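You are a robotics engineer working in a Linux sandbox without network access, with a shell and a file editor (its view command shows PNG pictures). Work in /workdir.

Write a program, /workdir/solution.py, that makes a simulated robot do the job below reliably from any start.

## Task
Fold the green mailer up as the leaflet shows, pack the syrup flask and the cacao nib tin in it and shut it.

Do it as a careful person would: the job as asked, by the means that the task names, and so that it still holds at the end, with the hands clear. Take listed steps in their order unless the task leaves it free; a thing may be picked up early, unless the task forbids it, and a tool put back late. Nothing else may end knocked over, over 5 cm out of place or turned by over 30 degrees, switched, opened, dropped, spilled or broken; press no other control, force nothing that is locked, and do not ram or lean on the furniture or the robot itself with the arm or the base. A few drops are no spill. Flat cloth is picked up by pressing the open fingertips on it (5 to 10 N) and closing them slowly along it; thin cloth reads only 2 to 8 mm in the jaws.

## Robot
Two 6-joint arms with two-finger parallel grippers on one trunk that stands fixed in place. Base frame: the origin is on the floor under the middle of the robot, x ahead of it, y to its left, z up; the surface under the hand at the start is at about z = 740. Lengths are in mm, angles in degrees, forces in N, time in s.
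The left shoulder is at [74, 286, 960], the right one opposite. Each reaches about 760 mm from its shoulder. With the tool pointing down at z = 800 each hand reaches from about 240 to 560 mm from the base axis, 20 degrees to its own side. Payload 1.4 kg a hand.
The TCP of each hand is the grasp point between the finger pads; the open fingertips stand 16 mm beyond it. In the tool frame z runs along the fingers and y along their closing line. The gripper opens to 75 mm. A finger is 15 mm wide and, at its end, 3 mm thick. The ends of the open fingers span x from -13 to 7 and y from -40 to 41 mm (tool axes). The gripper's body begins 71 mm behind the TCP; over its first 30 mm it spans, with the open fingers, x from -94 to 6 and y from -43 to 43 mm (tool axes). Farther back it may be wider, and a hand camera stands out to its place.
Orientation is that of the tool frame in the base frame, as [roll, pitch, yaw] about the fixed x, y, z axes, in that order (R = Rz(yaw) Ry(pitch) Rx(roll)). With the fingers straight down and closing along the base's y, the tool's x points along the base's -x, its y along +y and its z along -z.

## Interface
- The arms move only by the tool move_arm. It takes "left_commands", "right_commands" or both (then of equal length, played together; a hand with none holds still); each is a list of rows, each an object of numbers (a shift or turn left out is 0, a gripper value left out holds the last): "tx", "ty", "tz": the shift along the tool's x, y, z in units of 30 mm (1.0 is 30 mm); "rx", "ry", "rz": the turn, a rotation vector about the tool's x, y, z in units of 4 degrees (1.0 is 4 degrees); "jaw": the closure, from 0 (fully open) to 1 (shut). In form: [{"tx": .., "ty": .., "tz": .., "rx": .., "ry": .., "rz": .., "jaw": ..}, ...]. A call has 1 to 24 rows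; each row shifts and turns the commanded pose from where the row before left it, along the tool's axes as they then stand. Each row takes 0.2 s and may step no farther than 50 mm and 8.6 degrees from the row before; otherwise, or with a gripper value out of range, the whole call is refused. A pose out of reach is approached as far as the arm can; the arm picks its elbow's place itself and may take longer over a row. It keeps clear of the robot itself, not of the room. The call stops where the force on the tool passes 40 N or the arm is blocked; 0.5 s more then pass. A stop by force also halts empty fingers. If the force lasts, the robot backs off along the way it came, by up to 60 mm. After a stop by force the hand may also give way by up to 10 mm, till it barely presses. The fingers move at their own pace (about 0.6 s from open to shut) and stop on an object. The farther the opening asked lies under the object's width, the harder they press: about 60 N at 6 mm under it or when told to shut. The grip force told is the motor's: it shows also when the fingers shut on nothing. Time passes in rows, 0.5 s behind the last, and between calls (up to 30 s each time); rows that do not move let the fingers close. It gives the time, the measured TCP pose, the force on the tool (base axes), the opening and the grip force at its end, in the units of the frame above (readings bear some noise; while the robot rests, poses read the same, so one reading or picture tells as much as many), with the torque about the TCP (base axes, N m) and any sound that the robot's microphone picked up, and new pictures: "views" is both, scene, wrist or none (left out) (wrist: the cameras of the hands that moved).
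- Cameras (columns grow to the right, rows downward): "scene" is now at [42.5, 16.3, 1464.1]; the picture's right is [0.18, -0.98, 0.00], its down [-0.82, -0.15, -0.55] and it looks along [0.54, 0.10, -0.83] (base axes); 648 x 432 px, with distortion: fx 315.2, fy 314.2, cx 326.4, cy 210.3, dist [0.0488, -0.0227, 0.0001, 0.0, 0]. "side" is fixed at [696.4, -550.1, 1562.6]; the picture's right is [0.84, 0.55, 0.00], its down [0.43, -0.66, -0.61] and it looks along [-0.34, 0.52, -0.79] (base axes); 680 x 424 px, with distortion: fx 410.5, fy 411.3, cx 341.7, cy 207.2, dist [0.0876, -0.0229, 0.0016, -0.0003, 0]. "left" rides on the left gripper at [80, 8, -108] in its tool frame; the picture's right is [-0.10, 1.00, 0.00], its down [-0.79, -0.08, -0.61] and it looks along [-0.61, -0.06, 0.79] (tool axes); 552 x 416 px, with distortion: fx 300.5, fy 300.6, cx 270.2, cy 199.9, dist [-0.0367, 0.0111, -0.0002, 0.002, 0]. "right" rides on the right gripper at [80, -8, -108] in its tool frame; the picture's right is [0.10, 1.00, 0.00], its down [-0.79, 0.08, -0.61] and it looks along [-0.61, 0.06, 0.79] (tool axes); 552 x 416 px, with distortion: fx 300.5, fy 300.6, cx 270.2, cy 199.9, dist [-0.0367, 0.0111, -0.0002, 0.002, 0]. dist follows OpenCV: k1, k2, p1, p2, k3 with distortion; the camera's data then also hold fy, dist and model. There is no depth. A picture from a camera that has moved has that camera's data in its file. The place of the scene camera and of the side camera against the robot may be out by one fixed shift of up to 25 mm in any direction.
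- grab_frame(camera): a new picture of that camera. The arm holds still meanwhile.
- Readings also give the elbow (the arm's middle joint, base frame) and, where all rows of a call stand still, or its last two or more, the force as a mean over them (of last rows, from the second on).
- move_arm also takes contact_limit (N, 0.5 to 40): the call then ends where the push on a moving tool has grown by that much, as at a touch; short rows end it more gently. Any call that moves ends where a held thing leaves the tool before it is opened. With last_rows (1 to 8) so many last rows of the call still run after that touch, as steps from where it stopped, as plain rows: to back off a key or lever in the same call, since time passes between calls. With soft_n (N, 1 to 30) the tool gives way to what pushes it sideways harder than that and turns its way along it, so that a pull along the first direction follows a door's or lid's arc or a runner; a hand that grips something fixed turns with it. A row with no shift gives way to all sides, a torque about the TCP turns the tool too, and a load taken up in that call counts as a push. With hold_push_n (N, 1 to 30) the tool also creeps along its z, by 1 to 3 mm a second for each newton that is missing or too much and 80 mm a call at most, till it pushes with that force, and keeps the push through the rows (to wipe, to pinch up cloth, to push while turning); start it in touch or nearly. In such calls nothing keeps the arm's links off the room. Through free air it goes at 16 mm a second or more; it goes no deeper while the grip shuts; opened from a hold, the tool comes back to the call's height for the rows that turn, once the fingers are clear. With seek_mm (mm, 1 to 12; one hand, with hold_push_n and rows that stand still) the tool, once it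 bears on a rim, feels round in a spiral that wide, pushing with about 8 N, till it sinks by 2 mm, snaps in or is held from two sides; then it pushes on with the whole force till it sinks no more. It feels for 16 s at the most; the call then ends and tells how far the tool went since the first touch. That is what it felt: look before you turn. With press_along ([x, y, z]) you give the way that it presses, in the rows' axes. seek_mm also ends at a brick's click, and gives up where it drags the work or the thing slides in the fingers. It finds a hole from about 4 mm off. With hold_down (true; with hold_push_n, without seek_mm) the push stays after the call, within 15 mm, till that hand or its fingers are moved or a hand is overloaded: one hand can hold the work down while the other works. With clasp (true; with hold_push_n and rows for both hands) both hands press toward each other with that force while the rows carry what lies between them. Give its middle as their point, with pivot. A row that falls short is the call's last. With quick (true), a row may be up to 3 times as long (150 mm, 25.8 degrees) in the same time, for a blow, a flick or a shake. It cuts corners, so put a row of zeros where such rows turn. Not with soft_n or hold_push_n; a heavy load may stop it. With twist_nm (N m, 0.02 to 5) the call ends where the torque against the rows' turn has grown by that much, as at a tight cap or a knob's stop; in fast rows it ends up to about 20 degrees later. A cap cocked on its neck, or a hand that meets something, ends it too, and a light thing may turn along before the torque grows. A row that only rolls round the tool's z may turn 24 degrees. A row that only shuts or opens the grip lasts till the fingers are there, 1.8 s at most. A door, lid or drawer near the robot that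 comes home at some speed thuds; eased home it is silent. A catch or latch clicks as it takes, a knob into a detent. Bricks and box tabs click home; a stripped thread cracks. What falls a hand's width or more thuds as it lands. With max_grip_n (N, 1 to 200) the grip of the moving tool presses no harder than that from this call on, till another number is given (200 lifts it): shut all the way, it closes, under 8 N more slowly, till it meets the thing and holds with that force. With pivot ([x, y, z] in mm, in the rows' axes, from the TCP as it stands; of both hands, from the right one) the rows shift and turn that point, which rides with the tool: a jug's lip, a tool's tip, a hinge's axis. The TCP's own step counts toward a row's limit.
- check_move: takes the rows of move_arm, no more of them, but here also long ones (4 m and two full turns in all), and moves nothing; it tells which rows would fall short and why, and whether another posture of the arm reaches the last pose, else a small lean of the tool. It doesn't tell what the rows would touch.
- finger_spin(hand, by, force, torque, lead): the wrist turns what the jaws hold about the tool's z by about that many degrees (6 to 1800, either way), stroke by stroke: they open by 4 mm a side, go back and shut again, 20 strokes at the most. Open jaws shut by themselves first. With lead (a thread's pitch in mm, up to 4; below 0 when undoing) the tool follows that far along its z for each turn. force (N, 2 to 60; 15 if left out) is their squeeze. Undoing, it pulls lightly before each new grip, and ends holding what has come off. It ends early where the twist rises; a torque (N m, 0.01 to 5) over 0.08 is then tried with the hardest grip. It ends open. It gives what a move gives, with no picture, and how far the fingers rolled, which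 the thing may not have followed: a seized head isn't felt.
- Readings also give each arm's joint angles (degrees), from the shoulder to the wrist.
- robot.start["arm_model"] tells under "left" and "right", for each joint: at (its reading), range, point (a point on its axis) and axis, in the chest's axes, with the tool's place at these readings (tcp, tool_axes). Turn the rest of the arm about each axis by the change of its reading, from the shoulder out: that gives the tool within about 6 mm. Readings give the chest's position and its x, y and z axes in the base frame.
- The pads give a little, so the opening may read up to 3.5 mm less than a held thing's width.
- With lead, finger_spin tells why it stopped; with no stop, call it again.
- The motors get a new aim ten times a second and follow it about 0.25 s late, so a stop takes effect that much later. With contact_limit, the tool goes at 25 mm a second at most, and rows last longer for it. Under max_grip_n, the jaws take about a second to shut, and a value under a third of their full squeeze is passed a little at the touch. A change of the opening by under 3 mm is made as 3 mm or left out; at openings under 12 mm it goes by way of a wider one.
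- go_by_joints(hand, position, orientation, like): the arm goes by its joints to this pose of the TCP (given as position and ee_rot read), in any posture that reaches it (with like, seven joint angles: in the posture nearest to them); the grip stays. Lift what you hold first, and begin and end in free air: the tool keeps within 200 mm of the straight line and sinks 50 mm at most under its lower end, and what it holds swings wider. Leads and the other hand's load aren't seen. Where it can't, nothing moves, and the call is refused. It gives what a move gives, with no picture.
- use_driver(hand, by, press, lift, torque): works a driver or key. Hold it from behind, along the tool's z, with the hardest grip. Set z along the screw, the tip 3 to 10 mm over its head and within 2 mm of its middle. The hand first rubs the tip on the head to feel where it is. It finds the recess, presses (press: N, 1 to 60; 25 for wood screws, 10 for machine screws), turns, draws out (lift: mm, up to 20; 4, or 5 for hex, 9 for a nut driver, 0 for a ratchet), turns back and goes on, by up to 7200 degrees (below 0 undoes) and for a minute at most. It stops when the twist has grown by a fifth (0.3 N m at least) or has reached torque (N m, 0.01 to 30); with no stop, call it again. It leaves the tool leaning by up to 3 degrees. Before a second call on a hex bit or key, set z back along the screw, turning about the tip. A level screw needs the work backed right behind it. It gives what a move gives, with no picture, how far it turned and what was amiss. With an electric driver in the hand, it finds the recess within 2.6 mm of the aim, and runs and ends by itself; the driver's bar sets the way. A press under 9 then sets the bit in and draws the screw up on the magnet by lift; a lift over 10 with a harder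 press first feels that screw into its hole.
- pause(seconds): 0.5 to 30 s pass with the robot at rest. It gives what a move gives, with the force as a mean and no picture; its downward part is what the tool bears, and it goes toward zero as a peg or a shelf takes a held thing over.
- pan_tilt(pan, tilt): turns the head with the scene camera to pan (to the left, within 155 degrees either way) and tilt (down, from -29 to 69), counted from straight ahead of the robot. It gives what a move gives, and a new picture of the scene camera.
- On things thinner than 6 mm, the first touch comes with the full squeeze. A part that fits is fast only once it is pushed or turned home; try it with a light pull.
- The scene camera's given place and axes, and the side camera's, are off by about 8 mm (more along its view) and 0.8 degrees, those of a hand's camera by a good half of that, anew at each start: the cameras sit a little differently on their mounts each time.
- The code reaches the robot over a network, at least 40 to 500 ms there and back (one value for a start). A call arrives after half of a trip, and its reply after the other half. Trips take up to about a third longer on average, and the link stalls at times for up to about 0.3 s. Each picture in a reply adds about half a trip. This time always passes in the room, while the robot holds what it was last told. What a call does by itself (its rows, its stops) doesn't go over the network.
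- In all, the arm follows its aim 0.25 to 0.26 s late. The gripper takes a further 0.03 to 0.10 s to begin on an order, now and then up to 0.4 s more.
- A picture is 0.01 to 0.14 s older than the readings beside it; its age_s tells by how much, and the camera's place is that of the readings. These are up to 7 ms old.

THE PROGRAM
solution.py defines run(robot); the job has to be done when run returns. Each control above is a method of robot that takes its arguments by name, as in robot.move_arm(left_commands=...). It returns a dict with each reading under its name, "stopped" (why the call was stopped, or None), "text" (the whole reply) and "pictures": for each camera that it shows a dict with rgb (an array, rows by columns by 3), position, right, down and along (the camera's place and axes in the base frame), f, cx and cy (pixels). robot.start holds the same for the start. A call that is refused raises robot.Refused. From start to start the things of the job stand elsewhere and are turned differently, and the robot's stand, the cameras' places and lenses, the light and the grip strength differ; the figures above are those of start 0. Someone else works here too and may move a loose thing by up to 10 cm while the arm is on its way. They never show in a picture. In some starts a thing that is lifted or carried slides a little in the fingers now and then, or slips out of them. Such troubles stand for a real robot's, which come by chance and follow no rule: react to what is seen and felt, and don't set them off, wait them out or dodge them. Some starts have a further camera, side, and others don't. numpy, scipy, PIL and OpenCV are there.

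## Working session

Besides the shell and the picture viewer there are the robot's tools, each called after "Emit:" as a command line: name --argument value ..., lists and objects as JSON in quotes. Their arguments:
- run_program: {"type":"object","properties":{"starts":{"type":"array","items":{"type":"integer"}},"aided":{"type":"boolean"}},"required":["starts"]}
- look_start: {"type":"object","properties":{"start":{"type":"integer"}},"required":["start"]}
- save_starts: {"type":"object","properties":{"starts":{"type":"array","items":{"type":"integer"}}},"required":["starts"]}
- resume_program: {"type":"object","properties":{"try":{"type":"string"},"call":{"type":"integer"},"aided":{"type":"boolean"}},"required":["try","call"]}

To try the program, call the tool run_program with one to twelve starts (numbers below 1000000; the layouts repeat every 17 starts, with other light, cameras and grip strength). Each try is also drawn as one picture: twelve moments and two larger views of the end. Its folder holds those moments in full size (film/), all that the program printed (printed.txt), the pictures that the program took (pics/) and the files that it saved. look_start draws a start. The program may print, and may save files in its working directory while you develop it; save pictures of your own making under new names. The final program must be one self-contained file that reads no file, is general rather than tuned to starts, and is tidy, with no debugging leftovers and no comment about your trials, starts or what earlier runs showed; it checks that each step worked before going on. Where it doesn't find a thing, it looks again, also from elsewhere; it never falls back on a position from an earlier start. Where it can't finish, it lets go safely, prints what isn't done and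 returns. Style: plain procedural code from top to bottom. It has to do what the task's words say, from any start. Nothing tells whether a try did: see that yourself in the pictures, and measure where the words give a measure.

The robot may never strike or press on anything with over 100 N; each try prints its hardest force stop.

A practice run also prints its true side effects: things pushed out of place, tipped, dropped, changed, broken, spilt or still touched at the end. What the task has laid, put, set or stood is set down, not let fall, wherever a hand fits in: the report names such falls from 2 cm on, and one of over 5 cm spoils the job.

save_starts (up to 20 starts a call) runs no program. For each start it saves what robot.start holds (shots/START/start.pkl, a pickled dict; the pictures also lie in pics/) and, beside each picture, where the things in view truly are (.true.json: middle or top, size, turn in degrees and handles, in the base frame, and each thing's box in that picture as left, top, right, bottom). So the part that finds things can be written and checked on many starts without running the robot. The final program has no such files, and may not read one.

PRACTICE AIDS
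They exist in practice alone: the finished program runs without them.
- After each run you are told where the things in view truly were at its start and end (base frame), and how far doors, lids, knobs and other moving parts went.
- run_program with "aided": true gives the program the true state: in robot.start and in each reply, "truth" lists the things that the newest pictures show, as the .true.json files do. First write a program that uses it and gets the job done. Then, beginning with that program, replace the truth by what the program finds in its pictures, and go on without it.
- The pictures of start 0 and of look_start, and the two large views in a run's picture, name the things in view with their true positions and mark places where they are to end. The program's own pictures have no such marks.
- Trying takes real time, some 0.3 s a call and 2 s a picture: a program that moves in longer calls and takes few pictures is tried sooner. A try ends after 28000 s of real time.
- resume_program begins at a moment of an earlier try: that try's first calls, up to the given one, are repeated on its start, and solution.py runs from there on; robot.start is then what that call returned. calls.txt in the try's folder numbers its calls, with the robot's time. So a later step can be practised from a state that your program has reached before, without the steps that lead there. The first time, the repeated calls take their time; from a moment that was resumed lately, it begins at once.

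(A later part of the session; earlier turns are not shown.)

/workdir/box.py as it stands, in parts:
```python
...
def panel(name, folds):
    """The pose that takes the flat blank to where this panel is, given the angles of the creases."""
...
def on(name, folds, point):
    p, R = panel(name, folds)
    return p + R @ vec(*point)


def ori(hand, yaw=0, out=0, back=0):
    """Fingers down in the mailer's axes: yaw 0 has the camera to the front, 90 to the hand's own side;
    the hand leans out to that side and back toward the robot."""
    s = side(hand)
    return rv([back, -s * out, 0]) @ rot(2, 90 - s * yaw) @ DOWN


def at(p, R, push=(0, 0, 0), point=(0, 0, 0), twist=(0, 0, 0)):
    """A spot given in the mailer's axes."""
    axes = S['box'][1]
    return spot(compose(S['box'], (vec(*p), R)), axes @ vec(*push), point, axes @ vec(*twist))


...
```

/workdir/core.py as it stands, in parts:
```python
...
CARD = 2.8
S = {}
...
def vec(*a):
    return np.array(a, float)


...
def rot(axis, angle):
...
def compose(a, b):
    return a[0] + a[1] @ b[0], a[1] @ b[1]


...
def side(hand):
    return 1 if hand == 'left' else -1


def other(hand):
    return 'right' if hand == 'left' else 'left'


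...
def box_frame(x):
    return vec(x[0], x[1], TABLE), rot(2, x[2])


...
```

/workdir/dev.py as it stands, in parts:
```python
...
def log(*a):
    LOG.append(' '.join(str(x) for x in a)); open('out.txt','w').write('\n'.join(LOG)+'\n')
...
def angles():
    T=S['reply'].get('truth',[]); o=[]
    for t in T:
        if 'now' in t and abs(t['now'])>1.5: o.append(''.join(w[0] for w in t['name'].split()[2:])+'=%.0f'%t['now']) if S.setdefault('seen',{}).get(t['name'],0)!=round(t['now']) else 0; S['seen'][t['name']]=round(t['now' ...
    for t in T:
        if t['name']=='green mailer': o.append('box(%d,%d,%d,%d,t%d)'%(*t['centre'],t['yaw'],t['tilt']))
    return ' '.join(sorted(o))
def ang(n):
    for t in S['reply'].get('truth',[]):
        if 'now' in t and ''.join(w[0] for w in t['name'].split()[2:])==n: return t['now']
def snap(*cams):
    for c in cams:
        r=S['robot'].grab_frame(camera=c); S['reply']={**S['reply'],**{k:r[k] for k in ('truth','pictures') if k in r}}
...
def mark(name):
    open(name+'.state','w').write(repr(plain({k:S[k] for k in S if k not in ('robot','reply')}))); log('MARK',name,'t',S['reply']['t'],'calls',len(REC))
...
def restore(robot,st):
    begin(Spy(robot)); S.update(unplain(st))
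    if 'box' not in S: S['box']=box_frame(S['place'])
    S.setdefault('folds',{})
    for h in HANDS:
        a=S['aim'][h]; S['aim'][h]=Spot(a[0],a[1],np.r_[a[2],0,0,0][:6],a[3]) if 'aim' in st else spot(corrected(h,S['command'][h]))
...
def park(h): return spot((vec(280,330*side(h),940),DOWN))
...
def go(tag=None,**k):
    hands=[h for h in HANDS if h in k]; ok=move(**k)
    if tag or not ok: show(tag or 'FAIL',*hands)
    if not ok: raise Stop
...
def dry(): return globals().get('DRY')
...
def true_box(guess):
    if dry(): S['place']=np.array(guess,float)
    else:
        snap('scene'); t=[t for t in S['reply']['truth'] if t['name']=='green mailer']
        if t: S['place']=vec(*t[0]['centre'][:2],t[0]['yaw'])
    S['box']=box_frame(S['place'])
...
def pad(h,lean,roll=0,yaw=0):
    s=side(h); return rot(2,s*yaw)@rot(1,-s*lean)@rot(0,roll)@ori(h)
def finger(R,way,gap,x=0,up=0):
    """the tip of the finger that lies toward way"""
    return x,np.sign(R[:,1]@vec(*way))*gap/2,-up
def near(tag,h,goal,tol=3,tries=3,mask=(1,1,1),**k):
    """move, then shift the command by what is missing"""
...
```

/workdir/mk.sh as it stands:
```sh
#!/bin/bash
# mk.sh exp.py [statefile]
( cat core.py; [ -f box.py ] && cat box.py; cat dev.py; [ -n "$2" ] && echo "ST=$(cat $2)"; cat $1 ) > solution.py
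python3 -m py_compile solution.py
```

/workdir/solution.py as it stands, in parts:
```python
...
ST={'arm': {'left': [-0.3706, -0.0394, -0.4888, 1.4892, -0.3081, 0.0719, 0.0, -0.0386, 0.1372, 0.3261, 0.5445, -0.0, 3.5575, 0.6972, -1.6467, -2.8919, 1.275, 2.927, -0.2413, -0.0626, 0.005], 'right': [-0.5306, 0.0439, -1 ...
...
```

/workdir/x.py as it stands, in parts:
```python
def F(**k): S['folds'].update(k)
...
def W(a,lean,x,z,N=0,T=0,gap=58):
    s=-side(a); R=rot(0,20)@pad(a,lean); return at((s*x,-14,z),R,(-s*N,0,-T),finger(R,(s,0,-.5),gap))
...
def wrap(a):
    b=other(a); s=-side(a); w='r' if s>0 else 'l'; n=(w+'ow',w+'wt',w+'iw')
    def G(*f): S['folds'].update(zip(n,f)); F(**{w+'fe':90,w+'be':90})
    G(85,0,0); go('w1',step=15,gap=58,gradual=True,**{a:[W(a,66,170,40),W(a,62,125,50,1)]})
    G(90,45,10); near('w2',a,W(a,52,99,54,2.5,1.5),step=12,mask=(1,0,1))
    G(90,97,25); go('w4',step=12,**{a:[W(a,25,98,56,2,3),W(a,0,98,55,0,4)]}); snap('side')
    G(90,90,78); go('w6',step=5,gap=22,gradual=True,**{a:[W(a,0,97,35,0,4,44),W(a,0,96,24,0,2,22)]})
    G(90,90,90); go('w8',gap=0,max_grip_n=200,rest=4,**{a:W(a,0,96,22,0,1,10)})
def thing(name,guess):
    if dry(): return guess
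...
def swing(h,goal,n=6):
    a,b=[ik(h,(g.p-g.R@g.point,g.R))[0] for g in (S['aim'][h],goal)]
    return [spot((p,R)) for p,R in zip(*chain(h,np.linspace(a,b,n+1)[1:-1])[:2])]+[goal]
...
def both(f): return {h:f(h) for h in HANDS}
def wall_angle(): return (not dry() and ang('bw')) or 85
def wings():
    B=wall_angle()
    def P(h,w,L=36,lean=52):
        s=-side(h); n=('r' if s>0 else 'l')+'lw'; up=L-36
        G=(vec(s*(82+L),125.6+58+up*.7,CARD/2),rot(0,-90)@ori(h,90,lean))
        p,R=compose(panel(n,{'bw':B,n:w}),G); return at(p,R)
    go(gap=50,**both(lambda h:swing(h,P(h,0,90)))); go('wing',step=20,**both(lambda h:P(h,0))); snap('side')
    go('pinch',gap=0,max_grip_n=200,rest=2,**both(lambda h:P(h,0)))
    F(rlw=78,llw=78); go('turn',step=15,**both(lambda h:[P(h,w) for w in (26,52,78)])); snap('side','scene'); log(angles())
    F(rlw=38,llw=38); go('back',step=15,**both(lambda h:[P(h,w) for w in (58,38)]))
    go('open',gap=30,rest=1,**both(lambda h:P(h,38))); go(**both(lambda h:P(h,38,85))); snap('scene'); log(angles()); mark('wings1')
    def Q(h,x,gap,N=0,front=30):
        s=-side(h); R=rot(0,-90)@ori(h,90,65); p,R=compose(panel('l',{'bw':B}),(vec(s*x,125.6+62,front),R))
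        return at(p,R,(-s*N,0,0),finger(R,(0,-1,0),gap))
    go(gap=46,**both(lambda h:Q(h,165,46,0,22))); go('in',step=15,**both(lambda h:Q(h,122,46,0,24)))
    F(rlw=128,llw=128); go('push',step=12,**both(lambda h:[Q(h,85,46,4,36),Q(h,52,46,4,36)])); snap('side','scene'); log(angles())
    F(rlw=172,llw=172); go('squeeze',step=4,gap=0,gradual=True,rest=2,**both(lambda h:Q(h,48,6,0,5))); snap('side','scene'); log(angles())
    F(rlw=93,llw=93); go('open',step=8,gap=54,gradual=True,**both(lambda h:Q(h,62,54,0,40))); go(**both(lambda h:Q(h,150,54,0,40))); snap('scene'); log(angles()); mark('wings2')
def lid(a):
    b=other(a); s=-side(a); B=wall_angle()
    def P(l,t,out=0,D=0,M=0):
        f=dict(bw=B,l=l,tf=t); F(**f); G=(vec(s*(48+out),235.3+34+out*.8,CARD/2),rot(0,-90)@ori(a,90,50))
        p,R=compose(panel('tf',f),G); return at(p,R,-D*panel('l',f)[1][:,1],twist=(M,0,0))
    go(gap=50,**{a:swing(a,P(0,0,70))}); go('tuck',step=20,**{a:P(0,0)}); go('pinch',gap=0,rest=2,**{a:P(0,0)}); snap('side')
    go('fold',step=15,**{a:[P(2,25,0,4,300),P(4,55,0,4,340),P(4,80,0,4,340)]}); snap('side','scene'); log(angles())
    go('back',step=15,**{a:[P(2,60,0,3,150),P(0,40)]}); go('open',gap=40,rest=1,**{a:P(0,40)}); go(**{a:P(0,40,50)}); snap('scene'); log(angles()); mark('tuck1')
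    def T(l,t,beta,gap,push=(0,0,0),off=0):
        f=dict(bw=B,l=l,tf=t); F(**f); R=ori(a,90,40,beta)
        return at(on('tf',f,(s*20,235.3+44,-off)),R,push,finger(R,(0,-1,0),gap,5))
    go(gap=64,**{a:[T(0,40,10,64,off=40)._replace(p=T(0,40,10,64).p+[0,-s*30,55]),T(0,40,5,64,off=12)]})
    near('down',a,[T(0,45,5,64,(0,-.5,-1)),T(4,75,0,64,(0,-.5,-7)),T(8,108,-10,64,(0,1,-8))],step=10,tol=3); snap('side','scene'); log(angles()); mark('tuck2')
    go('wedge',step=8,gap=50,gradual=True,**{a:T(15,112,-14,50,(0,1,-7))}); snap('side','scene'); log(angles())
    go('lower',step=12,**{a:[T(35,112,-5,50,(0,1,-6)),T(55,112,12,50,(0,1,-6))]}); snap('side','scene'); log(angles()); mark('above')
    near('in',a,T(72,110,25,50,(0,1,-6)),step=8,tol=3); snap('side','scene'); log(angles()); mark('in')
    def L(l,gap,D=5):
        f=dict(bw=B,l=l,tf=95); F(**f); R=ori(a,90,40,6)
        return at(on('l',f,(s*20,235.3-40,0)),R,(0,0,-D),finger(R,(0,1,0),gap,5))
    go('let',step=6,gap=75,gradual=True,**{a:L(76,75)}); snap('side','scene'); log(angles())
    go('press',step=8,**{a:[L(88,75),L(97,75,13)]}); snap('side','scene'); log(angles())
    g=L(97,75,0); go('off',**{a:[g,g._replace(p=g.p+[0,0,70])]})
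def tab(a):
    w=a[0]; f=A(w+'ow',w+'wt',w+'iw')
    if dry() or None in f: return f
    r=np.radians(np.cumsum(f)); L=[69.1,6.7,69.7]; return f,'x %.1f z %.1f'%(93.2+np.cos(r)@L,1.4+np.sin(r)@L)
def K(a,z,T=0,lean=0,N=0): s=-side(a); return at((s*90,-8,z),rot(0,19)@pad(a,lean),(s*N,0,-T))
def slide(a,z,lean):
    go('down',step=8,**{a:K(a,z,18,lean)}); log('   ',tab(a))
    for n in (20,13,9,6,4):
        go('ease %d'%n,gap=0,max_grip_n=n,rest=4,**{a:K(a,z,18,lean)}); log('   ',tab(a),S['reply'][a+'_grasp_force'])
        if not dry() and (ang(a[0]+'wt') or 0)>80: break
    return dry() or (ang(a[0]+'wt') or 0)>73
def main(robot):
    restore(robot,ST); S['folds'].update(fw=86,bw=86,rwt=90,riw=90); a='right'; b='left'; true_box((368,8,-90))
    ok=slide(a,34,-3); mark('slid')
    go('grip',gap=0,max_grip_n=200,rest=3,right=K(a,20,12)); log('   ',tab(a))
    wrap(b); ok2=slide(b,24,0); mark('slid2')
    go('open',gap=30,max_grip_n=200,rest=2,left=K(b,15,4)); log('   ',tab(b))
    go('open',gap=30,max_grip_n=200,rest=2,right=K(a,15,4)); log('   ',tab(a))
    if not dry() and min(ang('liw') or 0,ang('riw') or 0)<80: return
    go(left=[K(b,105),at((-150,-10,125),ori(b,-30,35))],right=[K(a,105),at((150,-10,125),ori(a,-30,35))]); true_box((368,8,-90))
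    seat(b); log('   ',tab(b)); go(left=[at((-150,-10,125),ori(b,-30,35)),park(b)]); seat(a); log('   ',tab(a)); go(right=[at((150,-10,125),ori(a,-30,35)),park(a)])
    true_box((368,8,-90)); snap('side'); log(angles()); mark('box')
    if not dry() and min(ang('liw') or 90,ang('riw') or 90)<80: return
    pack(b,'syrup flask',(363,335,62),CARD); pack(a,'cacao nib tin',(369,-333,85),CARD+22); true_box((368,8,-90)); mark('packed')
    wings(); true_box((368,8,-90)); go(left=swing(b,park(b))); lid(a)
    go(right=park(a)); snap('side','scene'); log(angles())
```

```bash
cd /workdir; cut -c1-230 runs/039_start1/out.txt
```

```text
down t 352.3 | r [83.9 -0.3 38.8] lag [ 6.1 -7.7 -4.8] F [ 3.1  0.4 21.7] o 9 | box(368,7,741,-90,t0) bw=85 fw=84 low=41 rbe=90 rfe=90 riw=112 row=90 rwt=68
    ([90.3, 68.1, 111.8], 'x 86.9 z 3.3')
ease 20 t 354.1 | r [83.8 -0.2 39. ] lag [ 6.2 -7.8 -5. ] F [ 2.8 -0.4 19.5] o 9 | box(368,7,741,-90,t0) riw=111 rwt=69
    ([90.3, 69.1, 110.9], 'x 86.9 z 3.2') 20.1
ease 13 t 356.0 | r [83.4 -0.4 38. ] lag [ 6.6 -7.6 -4. ] F [ 0.6  1.3 18.5] o 9 | box(368,7,741,-90,t0) fw=86 low=38 riw=101 rwt=80 heard: click, click
    ([90.3, 79.6, 100.6], 'x 86.9 z 2.0') 14.0
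ease 9 t 357.8 | r [83.4 -0.3 37.9] lag [ 6.6 -7.7 -3.9] F [ 0.6  0.6 18.3] o 9 | box(368,7,741,-90,t0) bw=86
    ([90.3, 79.6, 100.6], 'x 86.9 z 2.0') 12.6
ease 6 t 359.6 | r [83.9 -2.6 30. ] lag [ 6.1 -5.4  4. ] F [-1.2  2.3 11.4] o 10 | box(368,7,741,-90,t0) fw=87 low=37 riw=100
    ([90.3, 79.7, 100.5], 'x 86.8 z 2.0') 7.6
ease 4 t 361.4 | r [83.8 -2.8 29. ] lag [ 6.2 -5.2  5. ] F [-0.7  2.6 10.7] o 10 | box(368,7,741,-90,t0)
    ([90.3, 79.7, 100.5], 'x 86.8 z 2.0') 7.1
MARK slid t 361.4 calls 7
grip t 363.0 | r [85.6 -1.  28.7] lag [ 4.4 -7.  -8.7] F [ 0.   0.3 15.5] o 9 | box(368,7,742,-90,t0) riw=101 rwt=79
    ([90.0, 79.2, 101.2], 'x 87.1 z 2.1')
w1 t 365.8 | l [-123.1  -14.4   51.4] lag [-1.9  0.4 -1.4] F [-2.2  2.6 -0.8] o 58 | box(368,7,742,-90,t0) lbe=89 lfe=89 low=88 lwt=2
w2 t 367.2 l [-99.2 -17.7  51.8] bias [0. 0. 0.] F [-3.4  1.   0. ] o58 | box(368,7,742,-90,t0) lbe=90 lfe=90 liw=11 low=90 lwt=44
w4 t 369.6 | l [-99.3 -26.3  50.2] lag [ 1.3 12.3  4.8] F [-2.4 -2.   2.2] o 58 | box(368,7,741,-90,t0) liw=17 lwt=99
w6 t 372.5 | l [-94.2 -19.8  31.3] lag [-1.8  5.8 -7.3] F [ 0.1 -2.2  7.6] o 24 | box(368,7,741,-90,t0) liw=62 lwt=98
w8 t 374.3 | l [-90.  -20.6  30.6] lag [-6.   6.6 -8.6] F [-3.7 -3.  10. ] o 18 | box(368,7,741,-90,t0) liw=83 lwt=84
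down t 375.9 | l [-85.2 -19.4  29.4] lag [-4.8 11.4 -5.4] F [-3.1 -3.4 24.2] o 16 | box(368,7,741,-90,t0) liw=91 lwt=79
    ([89.6, 78.6, 90.8], 'x 73.8 z 3.4')
ease 20 t 377.7 | l [-85.4 -18.9  29.7] lag [-4.6 10.9 -5.7] F [-2.  -1.4 23.7] o 16 | box(368,7,741,-90,t0) bw=87 lbe=89 low=89 lwt=78
    ([89.4, 78.3, 91.3], 'x 74.1 z 3.5') 18.1
ease 13 t 379.5 | l [-85.5 -19.   29.4] lag [-4.5 11.  -5.4] F [-0.1 -1.1 21.6] o 16 | box(368,7,741,-90,t0) lfe=89 lwt=79
    ([89.2, 78.6, 91.2], 'x 74.3 z 3.5') 12.7
ease 9 t 381.3 | l [-85.6 -19.1  29.1] lag [-4.4 11.1 -5.1] F [-0.3 -0.9 21.3] o 16 | box(368,7,741,-90,t0) liw=92 lwt=78
    ([89.2, 78.4, 91.5], 'x 74.4 z 3.5') 12.3
ease 6 t 383.1 | l [-84.9 -18.9  22.3] lag [-5.1 10.9  1.7] F [ 0.9 -2.  15.7] o 18 | box(368,7,741,-90,t0)
    ([89.2, 78.1, 91.9], 'x 74.6 z 3.5') 8.7
ease 4 t 384.9 | l [-84.9 -18.9  21.8] lag [-5.1 10.9  2.2] F [ 0.7  0.4 16.7] o 18 | box(368,7,741,-90,t0)
    ([89.2, 77.9, 92.2], 'x 74.7 z 3.5') 8.5
MARK slid2 t 384.9 calls 20
open t 386.5 | l [-89.1 -18.6  11.3] lag [-0.9 10.6  3.7] F [ 0.2 -1.2  0.8] o 30 | box(368,7,742,-90,t0) liw=91
    ([89.2, 78.4, 91.4], 'x 74.3 z 3.5')
open t 387.9 | r [92.1 -9.3 14.9] lag [-2.1  1.3  0.1] F [0.2 0.4 1.5] o 30 | box(367,14,741,-91,t0) liw=84 lwt=80 riw=100 rwt=80
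    ([89.7, 79.5, 100.3], 'x 86.4 z 2.1')
FAIL t 394.8 | l [-71.4  -2.3  98.8] lag [0. 0. 0.] F [0.3 1.  0. ] o 9 | box(455,146,827,18,t80) bw=86 lbe=90 lfe=90 liw=113 low=90 lwt=67 ar as the arm can: row 12 (row 12: joint 6 at its end (1 is at the shoulder); short by 3.0
stopped
```

```bash
cd /workdir
python3 - <<'E'
s=open('e18.py').read()
s=s.replace("""    G(90,90,78); go('w6',step=5,gap=22,gradual=True,**{a:[W(a,0,97,35,0,4,44),W(a,0,96,24,0,2,22)]})
    G(90,90,90); go('w8',gap=0,max_grip_n=200,rest=4,**{a:W(a,0,96,22,0,1,10)})
""","""    G(90,90,68); go('w6',step=6,gap=35,gradual=True,**{a:[W(a,0,97,35,0,4,46),W(a,0,96,13,0,3,35)]}); near('w7',a,W(a,0,96,13,0,1,35),mask=(0,1,1),tries=2); log('   ',tab(a))
    g=S['aim'][a]; g=g._replace(p=g.p+S['box'][1]@[-s*5,0,0],point=np.zeros(3),push=np.zeros(6))
    G(90,90,90); go('w8',gap=0,gradual=True,step=4,max_grip_n=200,rest=4,**{a:g}); log('   ',tab(a))
    for k in range(2):
        if S['reply'][a+'_opening']>10: go('again',gap=0,rest=6,**{a:g}); log('   ',tab(a))
""")
s=s.replace("def K(a,z,T=0,lean=0,N=0): s=-side(a); return at((s*90,-8,z),rot(0,19)@pad(a,lean),(s*N,0,-T))","def K(a,z,T=0,lean=0,N=0): s=-side(a); return at((s*90,-8,z),rot(0,19)@pad(a,lean),(s*N,0,-T))")
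s=s.replace("""    go('down',step=8,**{a:K(a,z,18,lean)}); log('   ',tab(a))
    for n in (20,13,9,6,4):
        go('ease %d'%n,gap=0,max_grip_n=n,rest=4,**{a:K(a,z,18,lean)})""","""    g=S['aim'][a]._replace(push=vec(0,0,-18,0,0,0)); go('down',step=8,**{a:g}); log('   ',tab(a))
    for n in (13,9,6):
        go('ease %d'%n,gap=0,max_grip_n=n,rest=4,**{a:g})""").replace("(ang(a[0]+'wt') or 0)>80","(ang(a[0]+'wt') or 0)>76")
s=s.replace("""    go('open',gap=30,max_grip_n=200,rest=2,left=K(b,15,4))""","""    go('open',gap=30,max_grip_n=200,rest=2,left=K(b,15,0))""").replace("right=K(a,15,4)","right=K(a,25,0)")
s=s.replace("if not dry() and min(ang('liw') or 0,ang('riw') or 0)<80: return","if not ok2: return")
s=s.replace("right=K(a,20,12)","right=K(a,30,12)")
open('e18.py','w').write(s)
E
cat steps.py e18.py > x.py; ./mk.sh x.py runs/038_start1/ldoor.state; python3 dry.py 2>&1 | grep -E 'plate|hands|ik |Error|line' | cut -c1-130 | head -24
```

```text
1 t1 r 2 | plate 10.0 cam  r 1 | boxr -4.9 f+1.1 riw 1
2 t3 r 5 | plate 10.0 cam  r 0 | boxr -4.9 f+1.1 riw 0
3 t5 r 5 | plate 10.0 cam  r 0 | boxr -4.9 f+1.1 riw 0
4 t7 r 5 | plate 10.0 cam  r 0 | boxr -4.9 f+1.1 riw 0
5 t8 r 4 | plate 22.0 cam  r 0 | boxr -4.9 f+1.1 riw 0
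8 t15 l 8 | hands 8.6 j5 j5 7 | cmd 24.1 j5 j5 7 | plate 38.5 cam  l 5 | boxl 3.6 f+1.1 low 7 | boxr -4.9 f+1.1 riw 7
9 t17 l 8 | hands 11.3 j5 j5 1 | cmd 21.2 j5 j5 7 | plate 38.5 cam  l 3 | boxl 1.4 f+1.2 low 7 | boxr -4.9 f+1.1 riw 7
10 t18 l 1 | hands 21.6 j5 j5 0 | cmd 22.4 j5 j5 0 | boxl 1.4 f+1.2 low 0 | boxr -4.9 f+1.1 riw 0
11 t20 l 6 | hands 26.7 j5 j5 0 | cmd 29.4 j5 j5 0 | boxl -5.9 f-1.2 liw 5 | boxr -4.9 f+1.1 riw 5
12 t22 l 5 | hands 32.5 j5 j5 0 | plate 10.9 cam  l 4 | boxl -5.9 f-1.2 liw 0 | boxr -4.9 f+1.1 riw 0
13 t24 l 5 | hands 32.5 j5 j5 0 | plate 10.9 cam  l 0 | boxl -5.9 f-1.2 liw 0 | boxr -4.9 f+1.1 riw 0
14 t26 l 5 | hands 32.5 j5 j5 0 | plate 10.9 cam  l 0 | boxl -5.9 f-1.2 liw 0 | boxr -4.9 f+1.1 riw 0
15 t27 l 5 | hands 32.5 j5 j5 0 | plate 10.9 cam  l 0 | boxl -5.9 f-1.2 liw 0 | boxr -4.9 f+1.1 riw 0
16 t29 l 5 | hands 29.4 j5 j5 2 | plate 25.0 cam  l 0 | boxl 7.7 j5 tf 2 | boxr -4.9 f+1.1 riw 0
17 t31 r 4 | hands 29.3 j5 j5 0 | cmd 22.6 j5 j5 1 | plate 34.5 cam  r 0 | boxl 7.7 j5 tf 0 | boxr 9.1 f+1.3 l 1
18 t34 lr 11 | hands 29.5 j5 j5 0 | cmd 21.6 j5 j5 2 | boxl 5.0 body tf 4 | boxr 5.0 body tf 4
23 t48 r 9 | ik 9 r [ 15  23 130   6  44 109] 8
24 t52 r 14 | ik 9 r [ 15  26 131   2  44 109] 1 | boxr 0.3 f-1.1 rwt 13
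25 t54 r 6 | ik 9 r [ 15  33 136   8  61 109] 0 | boxr 1.1 f-1.1 rwt 0
63 t139 r 13 | ik 5 r [ 40  18 164 -82  79 -81] 12 | plate 36.6 j4  r 12 | boxr -1.4 f+1.1 tf 12
73 t158 r 7 | plate 29.4 f+1.4  r 6 | boxr 14.6 f-1.1 l 6
```

Emit:
resume_program --try "runs/038_start1" --call 191 --aided true

```text
start 1: the program ran to its end; ended at 516 s after 98 calls; force stops 0; side effects: kit box flap is still touched; picture: runs/040_start1/film.png
truly, at the start (base frame, mm): green mailer middle [377.0, 31.0, 741.0], turned -87.0 degrees; syrup flask middle [363.0, 335.0, 751.0], turned 62.0 degrees; green mailer inside top [381.0, 31.0, 743.0], turned -87.0 degrees; cacao nib tin middle [369.0, -333.0, 750.0], turned 85.0 degrees; green mailer left outer wall middle [370.0, 159.0, 741.0], turned to -0.0 degrees (shut 90.0, open 0.0); green mailer left wall top middle [368.0, 197.0, 741.0], turned to 0.0 degrees (shut 90.0, open 0.0); green mailer right front ear middle [294.0, -89.0, 741.0], turned to -0.0 degrees (shut 90.0, open 0.0); green mailer left inner wall middle [366.0, 234.0, 741.0], turned to 0.0 degrees (shut 90.0, open 0.0); green mailer right outer wall middle [384.0, -97.0, 741.0], turned to -0.0 degrees (shut 90.0, open 0.0); green mailer right wall top middle [386.0, -134.0, 741.0], turned to 0.0 degrees (shut 90.0, open 0.0); green mailer left front ear middle [281.0, 141.0, 741.0], turned to -0.0 degrees (shut 90.0, open 0.0); green mailer right inner wall middle [388.0, -172.0, 741.0], turned to 0.0 degrees (shut 90.0, open 0.0); green mailer left back ear middle [460.0, 151.0, 741.0], turned to 0.0 degrees (shut 90.0, open 0.0); green mailer front wall middle [287.0, 26.0, 741.0], turned to 0.0 degrees (shut 90.0, open 0.0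); green mailer right back ear middle [473.0, -79.0, 741.0], turned to 0.0 degrees (shut 90.0, open 0.0); green mailer back wall middle [468.0, 36.0, 741.0], turned to -0.0 degrees (shut 90.0, open 0.0)
truly, at the end (base frame, mm): green mailer middle [342.0, 11.0, 741.0], turned -88.0 degrees; syrup flask middle [345.0, 13.0, 754.0], turned -88.0 degrees; green mailer inside top [346.0, 11.0, 743.0], turned -88.0 degrees; cacao nib tin middle [343.0, 8.0, 775.0], turned 90.0 degrees; green mailer tuck flap middle [348.0, 11.0, 924.0], turned to 69.0 degrees (shut 90.0, open 0.0); green mailer right lid wing middle [376.0, -90.0, 862.0], turned to 39.1 degrees (shut 90.0, open 0.0); green mailer lid middle [388.0, 13.0, 865.0], turned to 9.5 degrees (shut 90.0, open 0.0); green mailer right wall top middle [345.0, -79.0, 810.0], turned to 92.0 degrees (shut 90.0, open 0.0); green mailer right inner wall middle [345.0, -76.0, 776.0], turned to 87.4 degrees (shut 90.0, open 0.0); green mailer front wall middle [285.0, 8.0, 776.0], turned to 89.4 degrees (shut 90.0, open 0.0); green mailer back wall middle [398.0, 13.0, 776.0], turned to 90.5 degrees (shut 90.0, open 0.0); green mailer left lid wing middle [368.0, 114.0, 862.0], turned to 39.2 degrees (shut 90.0, open 0.0); green mailer left wall top middle [338.0, 101.0, 810.0], turned to 91.5 degrees (shut 90.0, open 0.0); green mailer left inner wall middle [338.0, 97.0, 776.0], turned to 87.9 degrees (shut 90.0, open 0.0); green mailer left front ear middle [306.0, 100.0, 775.0], turned to 89.5 degrees (shut 90.0, open 0.0); green mailer left outer wall middle [338.0, 104.0, 776.0], turned to 89.6 degrees (shut 90.0, open 0.0)
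truly, parts that move: green mailer left outer wall turns from 90 (shut) to 0 (open) degrees: -0 at the start, -0 to 92 on the way, 89.6 at the end; green mailer left wall top turns from 90 (shut) to 0 (open) degrees: 0 at the start, 0 to 92.7 on the way, 91.5 at the end; green mailer right front ear turns from 90 (shut) to 0 (open) degrees: -0 at the start, -0 to 89.6 on the way, 89.5 at the end; green mailer left inner wall turns from 90 (shut) to 0 (open) degrees: 0 at the start, 0 to 111.2 on the way, 87.9 at the end; green mailer right outer wall turns from 90 (shut) to 0 (open) degrees: -0 at the start, -0 to 90.1 on the way, 89.6 at the end; green mailer right wall top turns from 90 (shut) to 0 (open) degrees: 0 at the start, 0 to 93.1 on the way, 92 at the end; green mailer left front ear turns from 90 (shut) to 0 (open) degrees: -0 at the start, -0 to 105.3 on the way, 89.5 at the end; green mailer right inner wall turns from 90 (shut) to 0 (open) degrees: 0 at the start, 0 to 112.9 on the way, 87.4 at the end
```

```bash
cd /workdir; cut -c1-200 runs/040_start1/out.txt | tail -n +11; ls runs/040_start1/pics | grep side.png | tr '\n' ' '
```

```text
w2 t 362.0 l [-100.3  -17.2   51.8] bias [0. 0. 0.] F [-3.7 -0.4  1.5] o58 | box(368,7,742,-90,t0) lbe=106 lfe=105 liw=12 low=92 lwt=39 riw=102
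w4 t 364.4 | l [-99.  -26.2  49.8] lag [ 1.  12.2  5.2] F [-0.9 -1.1  2.2] o 58 | box(368,7,741,-90,t0) lbe=95 lfe=95 liw=34 low=91 lwt=84 riw=103
w6 t 367.4 | l [-94.5 -18.1  13.9] lag [-1.5  4.1 -0.9] F [1.8 1.4 1. ] o 35 | box(368,7,741,-90,t0) lbe=92 lfe=92 liw=73 low=90
w7 t 370.3 l [-96.4 -16.5  11.9] bias [0.  7.6 0.1] F [-0.5 -2.3  1.2] o35 | box(368,7,742,-90,t0) lbe=89 lfe=89 liw=74 low=89
    ([88.9, 84.4, 73.9], 'x 60.9 z 7.0')
w8 t 372.3 | l [-90.1 -14.3  12.1] lag [-0.9  8.   1. ] F [0.4 0.1 1.7] o 8 | box(369,6,741,-90,t0) lbe=90 lfe=90 liw=111 low=90 lwt=69
    ([90.0, 68.8, 111.2], 'x 87.0 z 3.2')
down t 374.2 | l [-87.2 -13.3  10.8] lag [-3.8  6.9  2.3] F [ 1.4  1.3 16.5] o 8 | box(369,6,741,-90,t0)
    ([90.0, 68.8, 111.2], 'x 87.0 z 3.2')
ease 13 t 376.0 | l [-87.6 -13.1  10.6] lag [-3.4  6.7  2.5] F [ 1.   0.9 17. ] o 9 | box(369,6,741,-90,t0) liw=109 lwt=71
    ([89.9, 70.8, 109.3], 'x 87.0 z 3.0') 16.3
ease 9 t 377.8 | l [-87.7 -13.1  10.3] lag [-3.3  6.7  2.8] F [ 1.2  0.2 14. ] o 9 | box(369,6,741,-90,t0) liw=106 lwt=74
    ([89.8, 74.1, 106.1], 'x 87.0 z 2.7') 13.1
ease 6 t 379.6 | l [-88.  -13.7   7.2] lag [-3.   7.3  5.9] F [ 1.6  1.2 10.9] o 9 | box(369,6,741,-90,t0) liw=101 lwt=79
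    ([89.7, 79.2, 101.1], 'x 87.0 z 2.1') 7.8
MARK slid2 t 379.6 calls 18
open t 381.4 | l [-91.5 -10.3  11.7] lag [1.5 2.3 3.3] F [ 0.5  0.4 -0.3] o 30 | box(369,6,742,-90,t0) liw=100
    ([89.6, 78.9, 100.4], 'x 85.8 z 2.1')
open t 383.0 | r [89.8 -4.5 27.8] lag [ 0.2 -3.5 -2.8] F [-0.1 -0.4  0.1] o 29 | box(369,6,741,-90,t0) riw=102 rwt=77
    ([90.0, 77.4, 101.9], 'x 85.8 z 2.3')
seat t 392.6 | l [-68.5  -7.3  69.5] lag [2.5 4.3 2.5] F [ 1.2 -0.5 25. ] o 0 | box(369,6,742,-90,t0) bw=87 fw=87 liw=88 lwt=93 rwt=78 heard: click, click
seated t 394.6 | l [-67.5  -5.2  98. ] lag [1.5 2.2 2. ] F [ 1.4 -1.9 -0.3] o 0 | box(369,6,741,-90,t0) lwt=92
    ([89.6, 91.7, 87.8], 'x 85.9 z 0.7')
seat t 404.9 | r [65.1  4.3 74. ] lag [ 0.9 -7.3 -2. ] F [-1.8  2.1 23.9] o 0 | box(368,6,742,-90,t0) bw=89 fw=89 riw=87 rwt=93 heard: click, click
seated t 406.9 | r [64.8 -2.3 98. ] lag [ 1.2 -0.7  2. ] F [ 0.3 -0.1 -0.8] o 0 | box(368,5,741,-90,t0) rwt=92
    ([89.6, 92.1, 87.3], 'x 85.8 z 0.6')
box(368,5,741,-90,t0)
MARK box t 411.0 calls 32
syrup flask [-0.9  0.5  0. ] 62.0
at t 420.5 l [-330.9   -4.1    8.4] bias [-3.3  1.4  0.7] F [-0.5 -0.5  0. ] o75 | box(368,5,741,-90,t0)
grip t 423.8 | l [-331.6   -3.5    8.4] lag [-1.7 -0.2  0.3] F [-0.2 -0.8 -0.2] o 52 | box(368,5,741,-90,t0)
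carry t 432.3 | l [ -4.8 -12.2 107.8] lag [4.8 4.6 3.6] F [-2.5 -1.  -1. ] o 52 | box(368,5,741,-90,t0)
over t 436.1 l [ 0.1  5.1 28.9] bias [2.3 5.1 1.9] F [-0.4 -2.1 -0.9] o52 | box(368,5,742,-90,t1)
down t 438.3 | l [-1.2  4.1 16.9] lag [ 3.5  7.2 -1.8] F [-1.4 -0.6  4.9] o 52 | box(368,5,741,-90,t0) l=-3
let t 439.9 | l [ 1.5  8.3 17.7] lag [ 0.8  3.  -2.6] F [-0.7 -0.6 -0.1] o 60 | box(368,5,742,-90,t0)
up t 442.7 | l [-214.3  -11.6  140.7] lag [-0.7 -0.2  0.7] F [1.3 2.6 1. ] o 60 | box(368,5,741,-90,t0)
[('syrup flask', [374.0, 7.0, 754.0], -89.0)]
cacao nib tin [-1.   0.1  0. ] 85.0
at t 451.1 r [337.3   0.7   6.5] bias [ 0.3 -4.6 -0.7] F [ 1.2  1.5 -1.6] o75 | box(368,5,741,-90,t0)
grip t 454.3 | r [336.4   1.    6.1] lag [ 1.9 -4.6  1.2] F [-0.9  0.2  0.8] o 52 | box(368,5,741,-90,t0)
carry t 459.7 | r [  2.   -3.7 111.5] lag [-2.  -0.8 -2.4] F [ 2.3 -2.2 -0.8] o 52 | box(368,5,741,-90,t0)
over t 464.2 r [ 1.3  3.1 47.6] bias [-1.  -2.8  0.8] F [-0.1  0.2 -0.7] o52 | box(368,5,741,-90,t0)
down t 466.5 | r [ 1.4  1.7 34.5] lag [-2.4  1.7 -0.8] F [0.4 0.8 4.3] o 52 | box(368,5,741,-90,t0)
let t 468.1 | r [-0.9  4.6 35.5] lag [-0.  -1.2 -1.9] F [ 0.9 -0.2  0.5] o 60 | box(368,5,741,-90,t0)
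up t 470.9 | r [213.3  -6.4 138.6] lag [ 1.7 -2.3  0.5] F [-1.4 -0.3 -0.8] o 60 | box(368,5,741,-90,t0)
[('cacao nib tin', [370.0, 0.0, 775.0], 88.0)]
MARK packed t 470.9 calls 69
wing t 475.7 | l [-117.8   59.4  132.2] lag [-0.2 -1.1 -3.7] F [ 0.   1.  -0.2] o 52 | r [117.6  62.8 132.7] lag [ 0.4 -4.5 -4.2] F [-0.6 -2.4  1.2] o 49 | box(368,5,741,-90,t0)
pinch t 477.9 | l [-117.9   58.8  129.6] lag [-0.1 -0.5 -1.1] F [-0.8 -0.5 -0.8] o 2 | r [116.6  61.2 131.5] lag [ 1.4 -2.9 -3. ] F [-1.2  1.5  0.9] o 2 | box(373,5,741,-89,t0)
turn t 481.2 | l [-93.2  25.2 129.5] lag [ 3.7 -2.2 -0.5] F [ 0.   0.2 -2.1] o 2 | r [ 90.8  26.1 130.6] lag [-1.3 -3.1 -1.6] F [ 1.5 -0.4  2.5] o 2 | box(373,7,742,-90,t1) bw=90 llw=77 rlw=77
box(373,7,742,-90,t1)
back t 484.1 | l [-112.    39.   129.5] lag [ 1.7 -2.8 -0.7] F [-1.  -2.2  0.3] o 2 | r [111.4  36.7 129.5] lag [-1.  -0.6 -0.8] F [-0.4 -1.9  0.2] o 2 | box(373,7,742,-91,t0) llw=39 rlw=38
open t 485.6 | l [-111.3   36.4  128.7] lag [ 1.  -0.3  0.1] F [ 0.5  0.2 -0.2] o 30 | r [111.2  36.3 129.6] lag [-0.9 -0.2 -0.8] F [-0.7  0.3 -0.5] o 30 | box(373,7,741,-91,t0) rlw=37
box(373,7,741,-91,t0)
MARK wings1 t 486.8 calls 80
in t 490.9 | l [-122.1   36.   133.8] lag [ 0.1 -0.2 -1. ] F [-0.7  2.  -0.2] o 46 | r [122.   38.5 133.4] lag [ 0.  -2.8 -0.6] F [1.1 1.2 0.1] o 46 | box(373,7,741,-91,t0) llw=40
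push t 493.1 | l [-45.5  25.  136.8] lag [-6.5 -1.2 -3.9] F [-0.2  0.1 -0.2] o 46 | r [ 46.7  28.5 138.2] lag [ 5.3 -4.8 -5.3] F [-0.5  1.4  0.3] o 46 | box(335,8,742,-88,t0) bw=91 l=6 llw=39 rlw=39
box(335,8,742,-88,t0)
squeeze t 496.8 | l [-46.8  51.8 134. ] lag [-1.2  3.  -1.5] F [-0.1 -1.5 -0.1] o 0 | r [ 46.7  54.5 134.3] lag [ 1.3  0.3 -1.8] F [ 0.6 -0.9  0.4] o 0 | box(335,8,741,-88,t0)
box(335,8,741,-88,t0)
open t 499.5 | l [-61.2  22.4 133.9] lag [-0.8 -2.7 -0.9] F [ 0.8  1.6 -0.4] o 54 | r [ 59.9  25.  132.6] lag [ 2.1 -5.3  0.4] F [-0.6  1.3 -1.1] o 54 | box(333,8,742,-89,t0) l=5
box(333,8,741,-89,t0)
MARK wings2 t 500.9 calls 91
tuck t 510.4 | r [ 48.7  56.9 217.8] lag [-0.7 -4.5 -3.6] F [0.3 3.4 1.2] o 50 | box(333,8,741,-89,t0)
pinch t 512.2 | r [ 49.7  54.5 214.2] lag [-1.7 -2.1 -0. ] F [ 0.9 -0.2  0.7] o 2 | box(333,8,741,-89,t0) bw=90 tf=3
fold t 516.1 | r [ 44.3  12.8 186.3] lag [0. 0. 0.] F [ 1.1 -0.8  3.5] o 2 | box(342,11,741,-88,t0) l=10 tf=69 ar as the arm can: row 13 (row 13: joint 4 at its end (1 is at the shoulder); short by 4.
stopped
248_side.png 273_side.png 288_side.png 305_side.png 315_side.png 318_side.png 327_side.png 330_side.png 340_side.png 
```

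View /workdir/runs/040_start1/film.png

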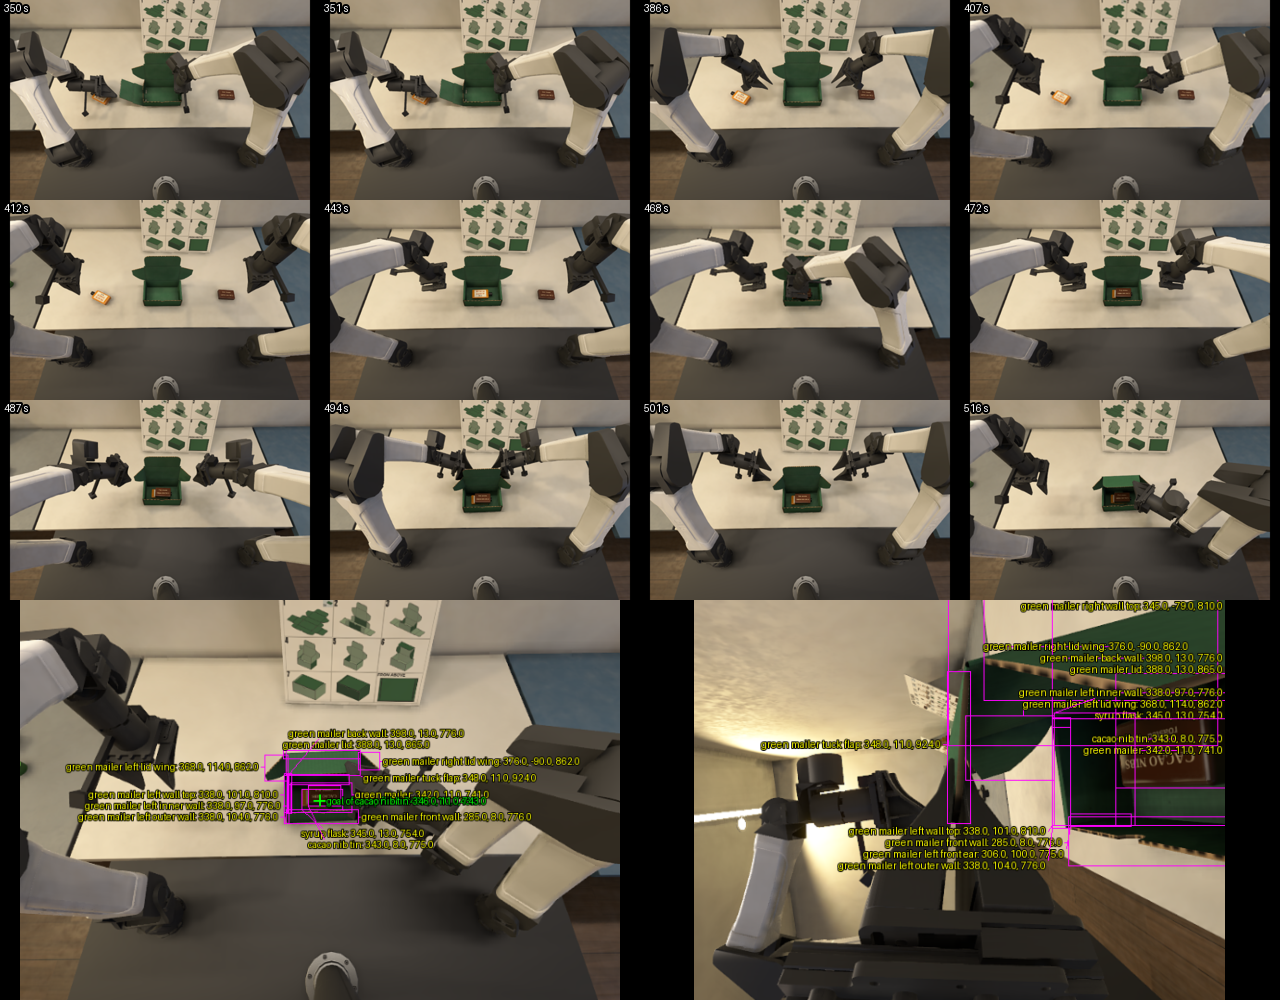

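```bash
cd /workdir
grep -n "470.9\|471" runs/040_start1/calls.txt; python3 - <<'E'
s=open('e18.py').read()
a=s.index('def wings('); b=s.index('def tab(')
s=s[:a]+'''def wings():
    B=90
    def P(h,w,L=36,lean=52):
        s=-side(h); n=('r' if s>0 else 'l')+'lw'; up=L-36
        G=(vec(s*(82+L),125.6+58+up*.7,CARD/2),rot(0,-90)@ori(h,90,lean))
        p,R=compose(panel(n,{'bw':B,n:w}),G); return at(p,R)
    go(gap=50,**both(lambda h:swing(h,P(h,0,90)))); go('wing',step=20,**both(lambda h:P(h,0)))
    go('pinch',gap=0,max_grip_n=200,rest=2,**both(lambda h:P(h,0))); S['box']=box_frame((385,0,-90))
    def turn(*W): F(llw=W[-1][0],rlw=W[-1][1]); go('turn',step=15,left=[P('left',w[0]) for w in W],right=[P('right',w[1]) for w in W])
    turn((25,25),(50,45),(82,45),(116,45)); turn((85,52),(60,60),(60,88),(60,116)); turn((60,88),(60,60))
    go('open',gap=30,rest=1,**both(lambda h:P(h,60))); go(**both(lambda h:P(h,60,80))); snap('scene'); log(angles()); mark('wings1')
    def Q(h,x,front,gap,N=0):
        s=-side(h); R=rot(0,-90)@ori(h,90,65); p,R=compose(panel('l',{'bw':B}),(vec(s*x,125.6+62,front),R))
        return at(p,R,(-s*N,0,0),finger(R,(0,-1,0),gap))
    go(gap=54,**both(lambda h:[Q(h,165,70,54),Q(h,150,38,54)])); go('in',step=15,**both(lambda h:Q(h,112,38,54)))
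    F(rlw=100,llw=100); go('push',step=8,**both(lambda h:[Q(h,96,41,54,2),Q(h,74,42,54,4)])); snap('side','scene'); log(angles())
    F(rlw=172,llw=172); go('squeeze',step=5,gap=0,gradual=True,rest=2,**both(lambda h:[Q(h,54,33,40,3),Q(h,45,21,24,1.5),Q(h,41,5,6)])); snap('side','scene'); log(angles())
    F(rlw=93,llw=93); go('open',step=10,gap=54,gradual=True,**both(lambda h:[Q(h,48,25,28),Q(h,80,42,54)])); go(**both(lambda h:Q(h,150,40,54))); snap('scene'); log(angles()); mark('wings2')
def lid(a):
    b=other(a); s=-side(a); B=90
    def P(l,t,out=0,D=0,M=0):
        f=dict(bw=B,l=l,tf=t); F(**f); G=(vec(s*(48+out),235.3+34+out*.8,CARD/2),rot(0,-90)@ori(a,90,50))
        p,R=compose(panel('tf',f),G); return at(p,R,(0,M/170,-D),twist=(M,0,0))
    go(gap=50,**{a:swing(a,P(0,0,70))}); go('tuck',step=20,**{a:P(0,0)}); go('pinch',gap=0,rest=2,**{a:P(0,0)})
    go('fold',step=15,**{a:[P(2,25,0,6,300),P(3,55,0,7,340),P(3,82,0,7,340)]}); snap('side','scene'); log(angles())
    go('back',step=15,**{a:[P(2,60,0,3,150),P(0,40)]}); go('open',gap=40,rest=1,**{a:P(0,40)}); go(**{a:P(0,40,50)}); true_box((385,0,-90)); log(angles()); mark('tuck1')
    def T(l,t,beta,gap,push=(0,0,0),off=0):
        f=dict(bw=B,l=l,tf=t); F(**f); R=ori(a,90,42,beta)
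        return at(on('tf',f,(s*20,235.3+44,-off)),R,push,finger(R,(0,-1,0),gap,5))
    go(gap=64,**{a:[T(0,40,10,64,off=40)._replace(p=T(0,40,10,64).p+[0,-s*30,55]),T(0,40,5,64,off=12)]})
    near('down',a,[T(0,45,5,64,(0,-.5,-1)),T(4,75,0,64,(0,-.5,-7)),T(8,108,-8,64,(0,1,-8))],step=10,tol=3); snap('side','scene'); log(angles()); mark('tuck2')
    go('wedge',step=8,gap=50,gradual=True,**{a:T(15,112,-12,50,(0,1,-7))}); snap('side','scene'); log(angles())
    go('lower',step=12,**{a:[T(35,112,-5,50,(0,1,-6)),T(52,112,10,50,(0,1,-6))]}); snap('side','scene'); log(angles()); mark('above')
    near('in',a,T(70,110,25,50,(0,1,-6)),step=8,tol=3); snap('side','scene'); log(angles()); mark('in')
    def L(l,gap,D=5):
        f=dict(bw=B,l=l,tf=95); F(**f); R=ori(a,90,42,6)
        return at(on('l',f,(s*20,235.3-40,0)),R,(0,0,-D),finger(R,(0,1,0),gap,5))
    go('let',step=6,gap=75,gradual=True,**{a:L(74,75)}); snap('side','scene'); log(angles())
    go('press',step=8,**{a:[L(85,75),L(92,75,13)]}); snap('side','scene'); log(angles())
    g=L(92,75,0); go('off',**{a:[g,g._replace(p=g.p+[0,0,70])]})
def main(robot):
    restore(robot,ST); S['folds'].update(fw=90,bw=90); a='right'; b='left'; true_box((368,5,-90))
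    wings(); true_box((385,0,-90)); go(left=swing(b,park(b))); lid(a)
    go(right=park(a)); snap('side','scene'); log(angles())
'''
open('e19.py','w').write(s)
E
cat > dr.sh <<'E'
#!/bin/bash
python3 dry.py $1 2>&1 | grep -v '^ *$' | grep -v MARK | cut -c1-170 | awk '/\^/{printf " %s",$0; next}{printf "\n%s",$0}'; echo
E
chmod +x dr.sh; cat steps.py e19.py > x.py; ./mk.sh x.py runs/040_start1/packed.state; ./dr.sh
```

```text
258:258 470.9 s move_arm
259:259 471.2 s grab_frame
260:260 471.6 s grab_frame

1 t2 lr 6
2 t4 lr 4     ^ wing
3 t5 lr 3 | boxl -1.4 f-1.1 llw 0 | boxr -1.4 f+1.1 rlw 0     ^ pinch
4 t9 lr 18 | hands 30.2 j5 body 17 | cmd 17.6 j5 body 17 | boxl -1.4 f-1.1 llw 17 | boxr -1.4 f-1.1 rlw 17     ^ turn
5 t14 lr 19 | hands 11.9 body j5 18 | cmd 10.4 body j5 18 | boxl -1.4 f+1.1 llw 18 | boxr -1.4 f-1.1 rlw 18     ^ turn
6 t17 lr 10 | boxl -1.4 f+1.1 llw 9 | boxr -1.4 f+1.1 rlw 9     ^ turn
7 t18 lr 2 | boxl 13.6 f+1.1 llw 0 | boxr 13.6 f+1.1 rlw 0     ^ open
8 t19 lr 2
9 t22 lr 11
10 t24 lr 3 | boxl 12.9 f-1.1 llw 2 | boxr 12.9 f+1.1 rlw 2     ^ in
11 t26 lr 6 | boxl 6.4 f-1.1 llw 5 | boxr 6.4 f+1.1 rlw 5     ^ push
12 t29 lr 14 | boxl -5.3 f-1.1 llw 13 | boxr -5.3 f+1.1 rlw 13     ^ squeeze
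13 t31 lr 7 | boxl 7.4 f-1.1 llw 6 | boxr 7.4 f+1.1 rlw 6     ^ open
14 t33 lr 3
15 t37 l 18
16 t39 r 7
17 t41 r 5     ^ tuck
18 t43 r 3 | boxr -1.4 f+1.1 tf 0     ^ pinch
19 t46 r 12 | ik -4 r [ 38  29 165 -92  79 -84] 11 | plate 12.2 j4  r 11 | boxr -1.4 f+1.1 tf 11     ^ fold
20 t48 r 7 | ik 8 r [ 37  19 165 -80  78 -81] 0 | plate 34.3 j4  r 0 | boxr -1.4 f+1.1 tf 6     ^ back
21 t49 r 2     ^ open
22 t50 r 2
23 t53 r 7
24 t55 r 10 | boxr 11.5 f+1.1 tf 9
    down t 55.4 r [ 17.3   3.2 165.3] bias [0. 0. 0.] F [-0. -1.  8.] o64 | 
25 t57 r 2 | boxr 8.8 f+1.1 tf 1     ^ wedge
26 t59 r 6 | boxr 2.9 f-1.1 l 5     ^ lower
27 t60 r 5 | boxr -0.4 f-1.1 l 4
    in t 60.4 r [ 16.1 -44.3  68.1] bias [0. 0. 0.] F [ 0. -1.  6.] o50 | 
28 t63 r 8 | boxr 13.0 f-1.1 l 7     ^ let
29 t65 r 7 | plate 38.4 f+1.4  r 6 | boxr 14.2 f-1.1 l 6     ^ press
30 t67 r 7 | boxr 14.2 f-1.1 l 0     ^ off
31 t71 r 15
```

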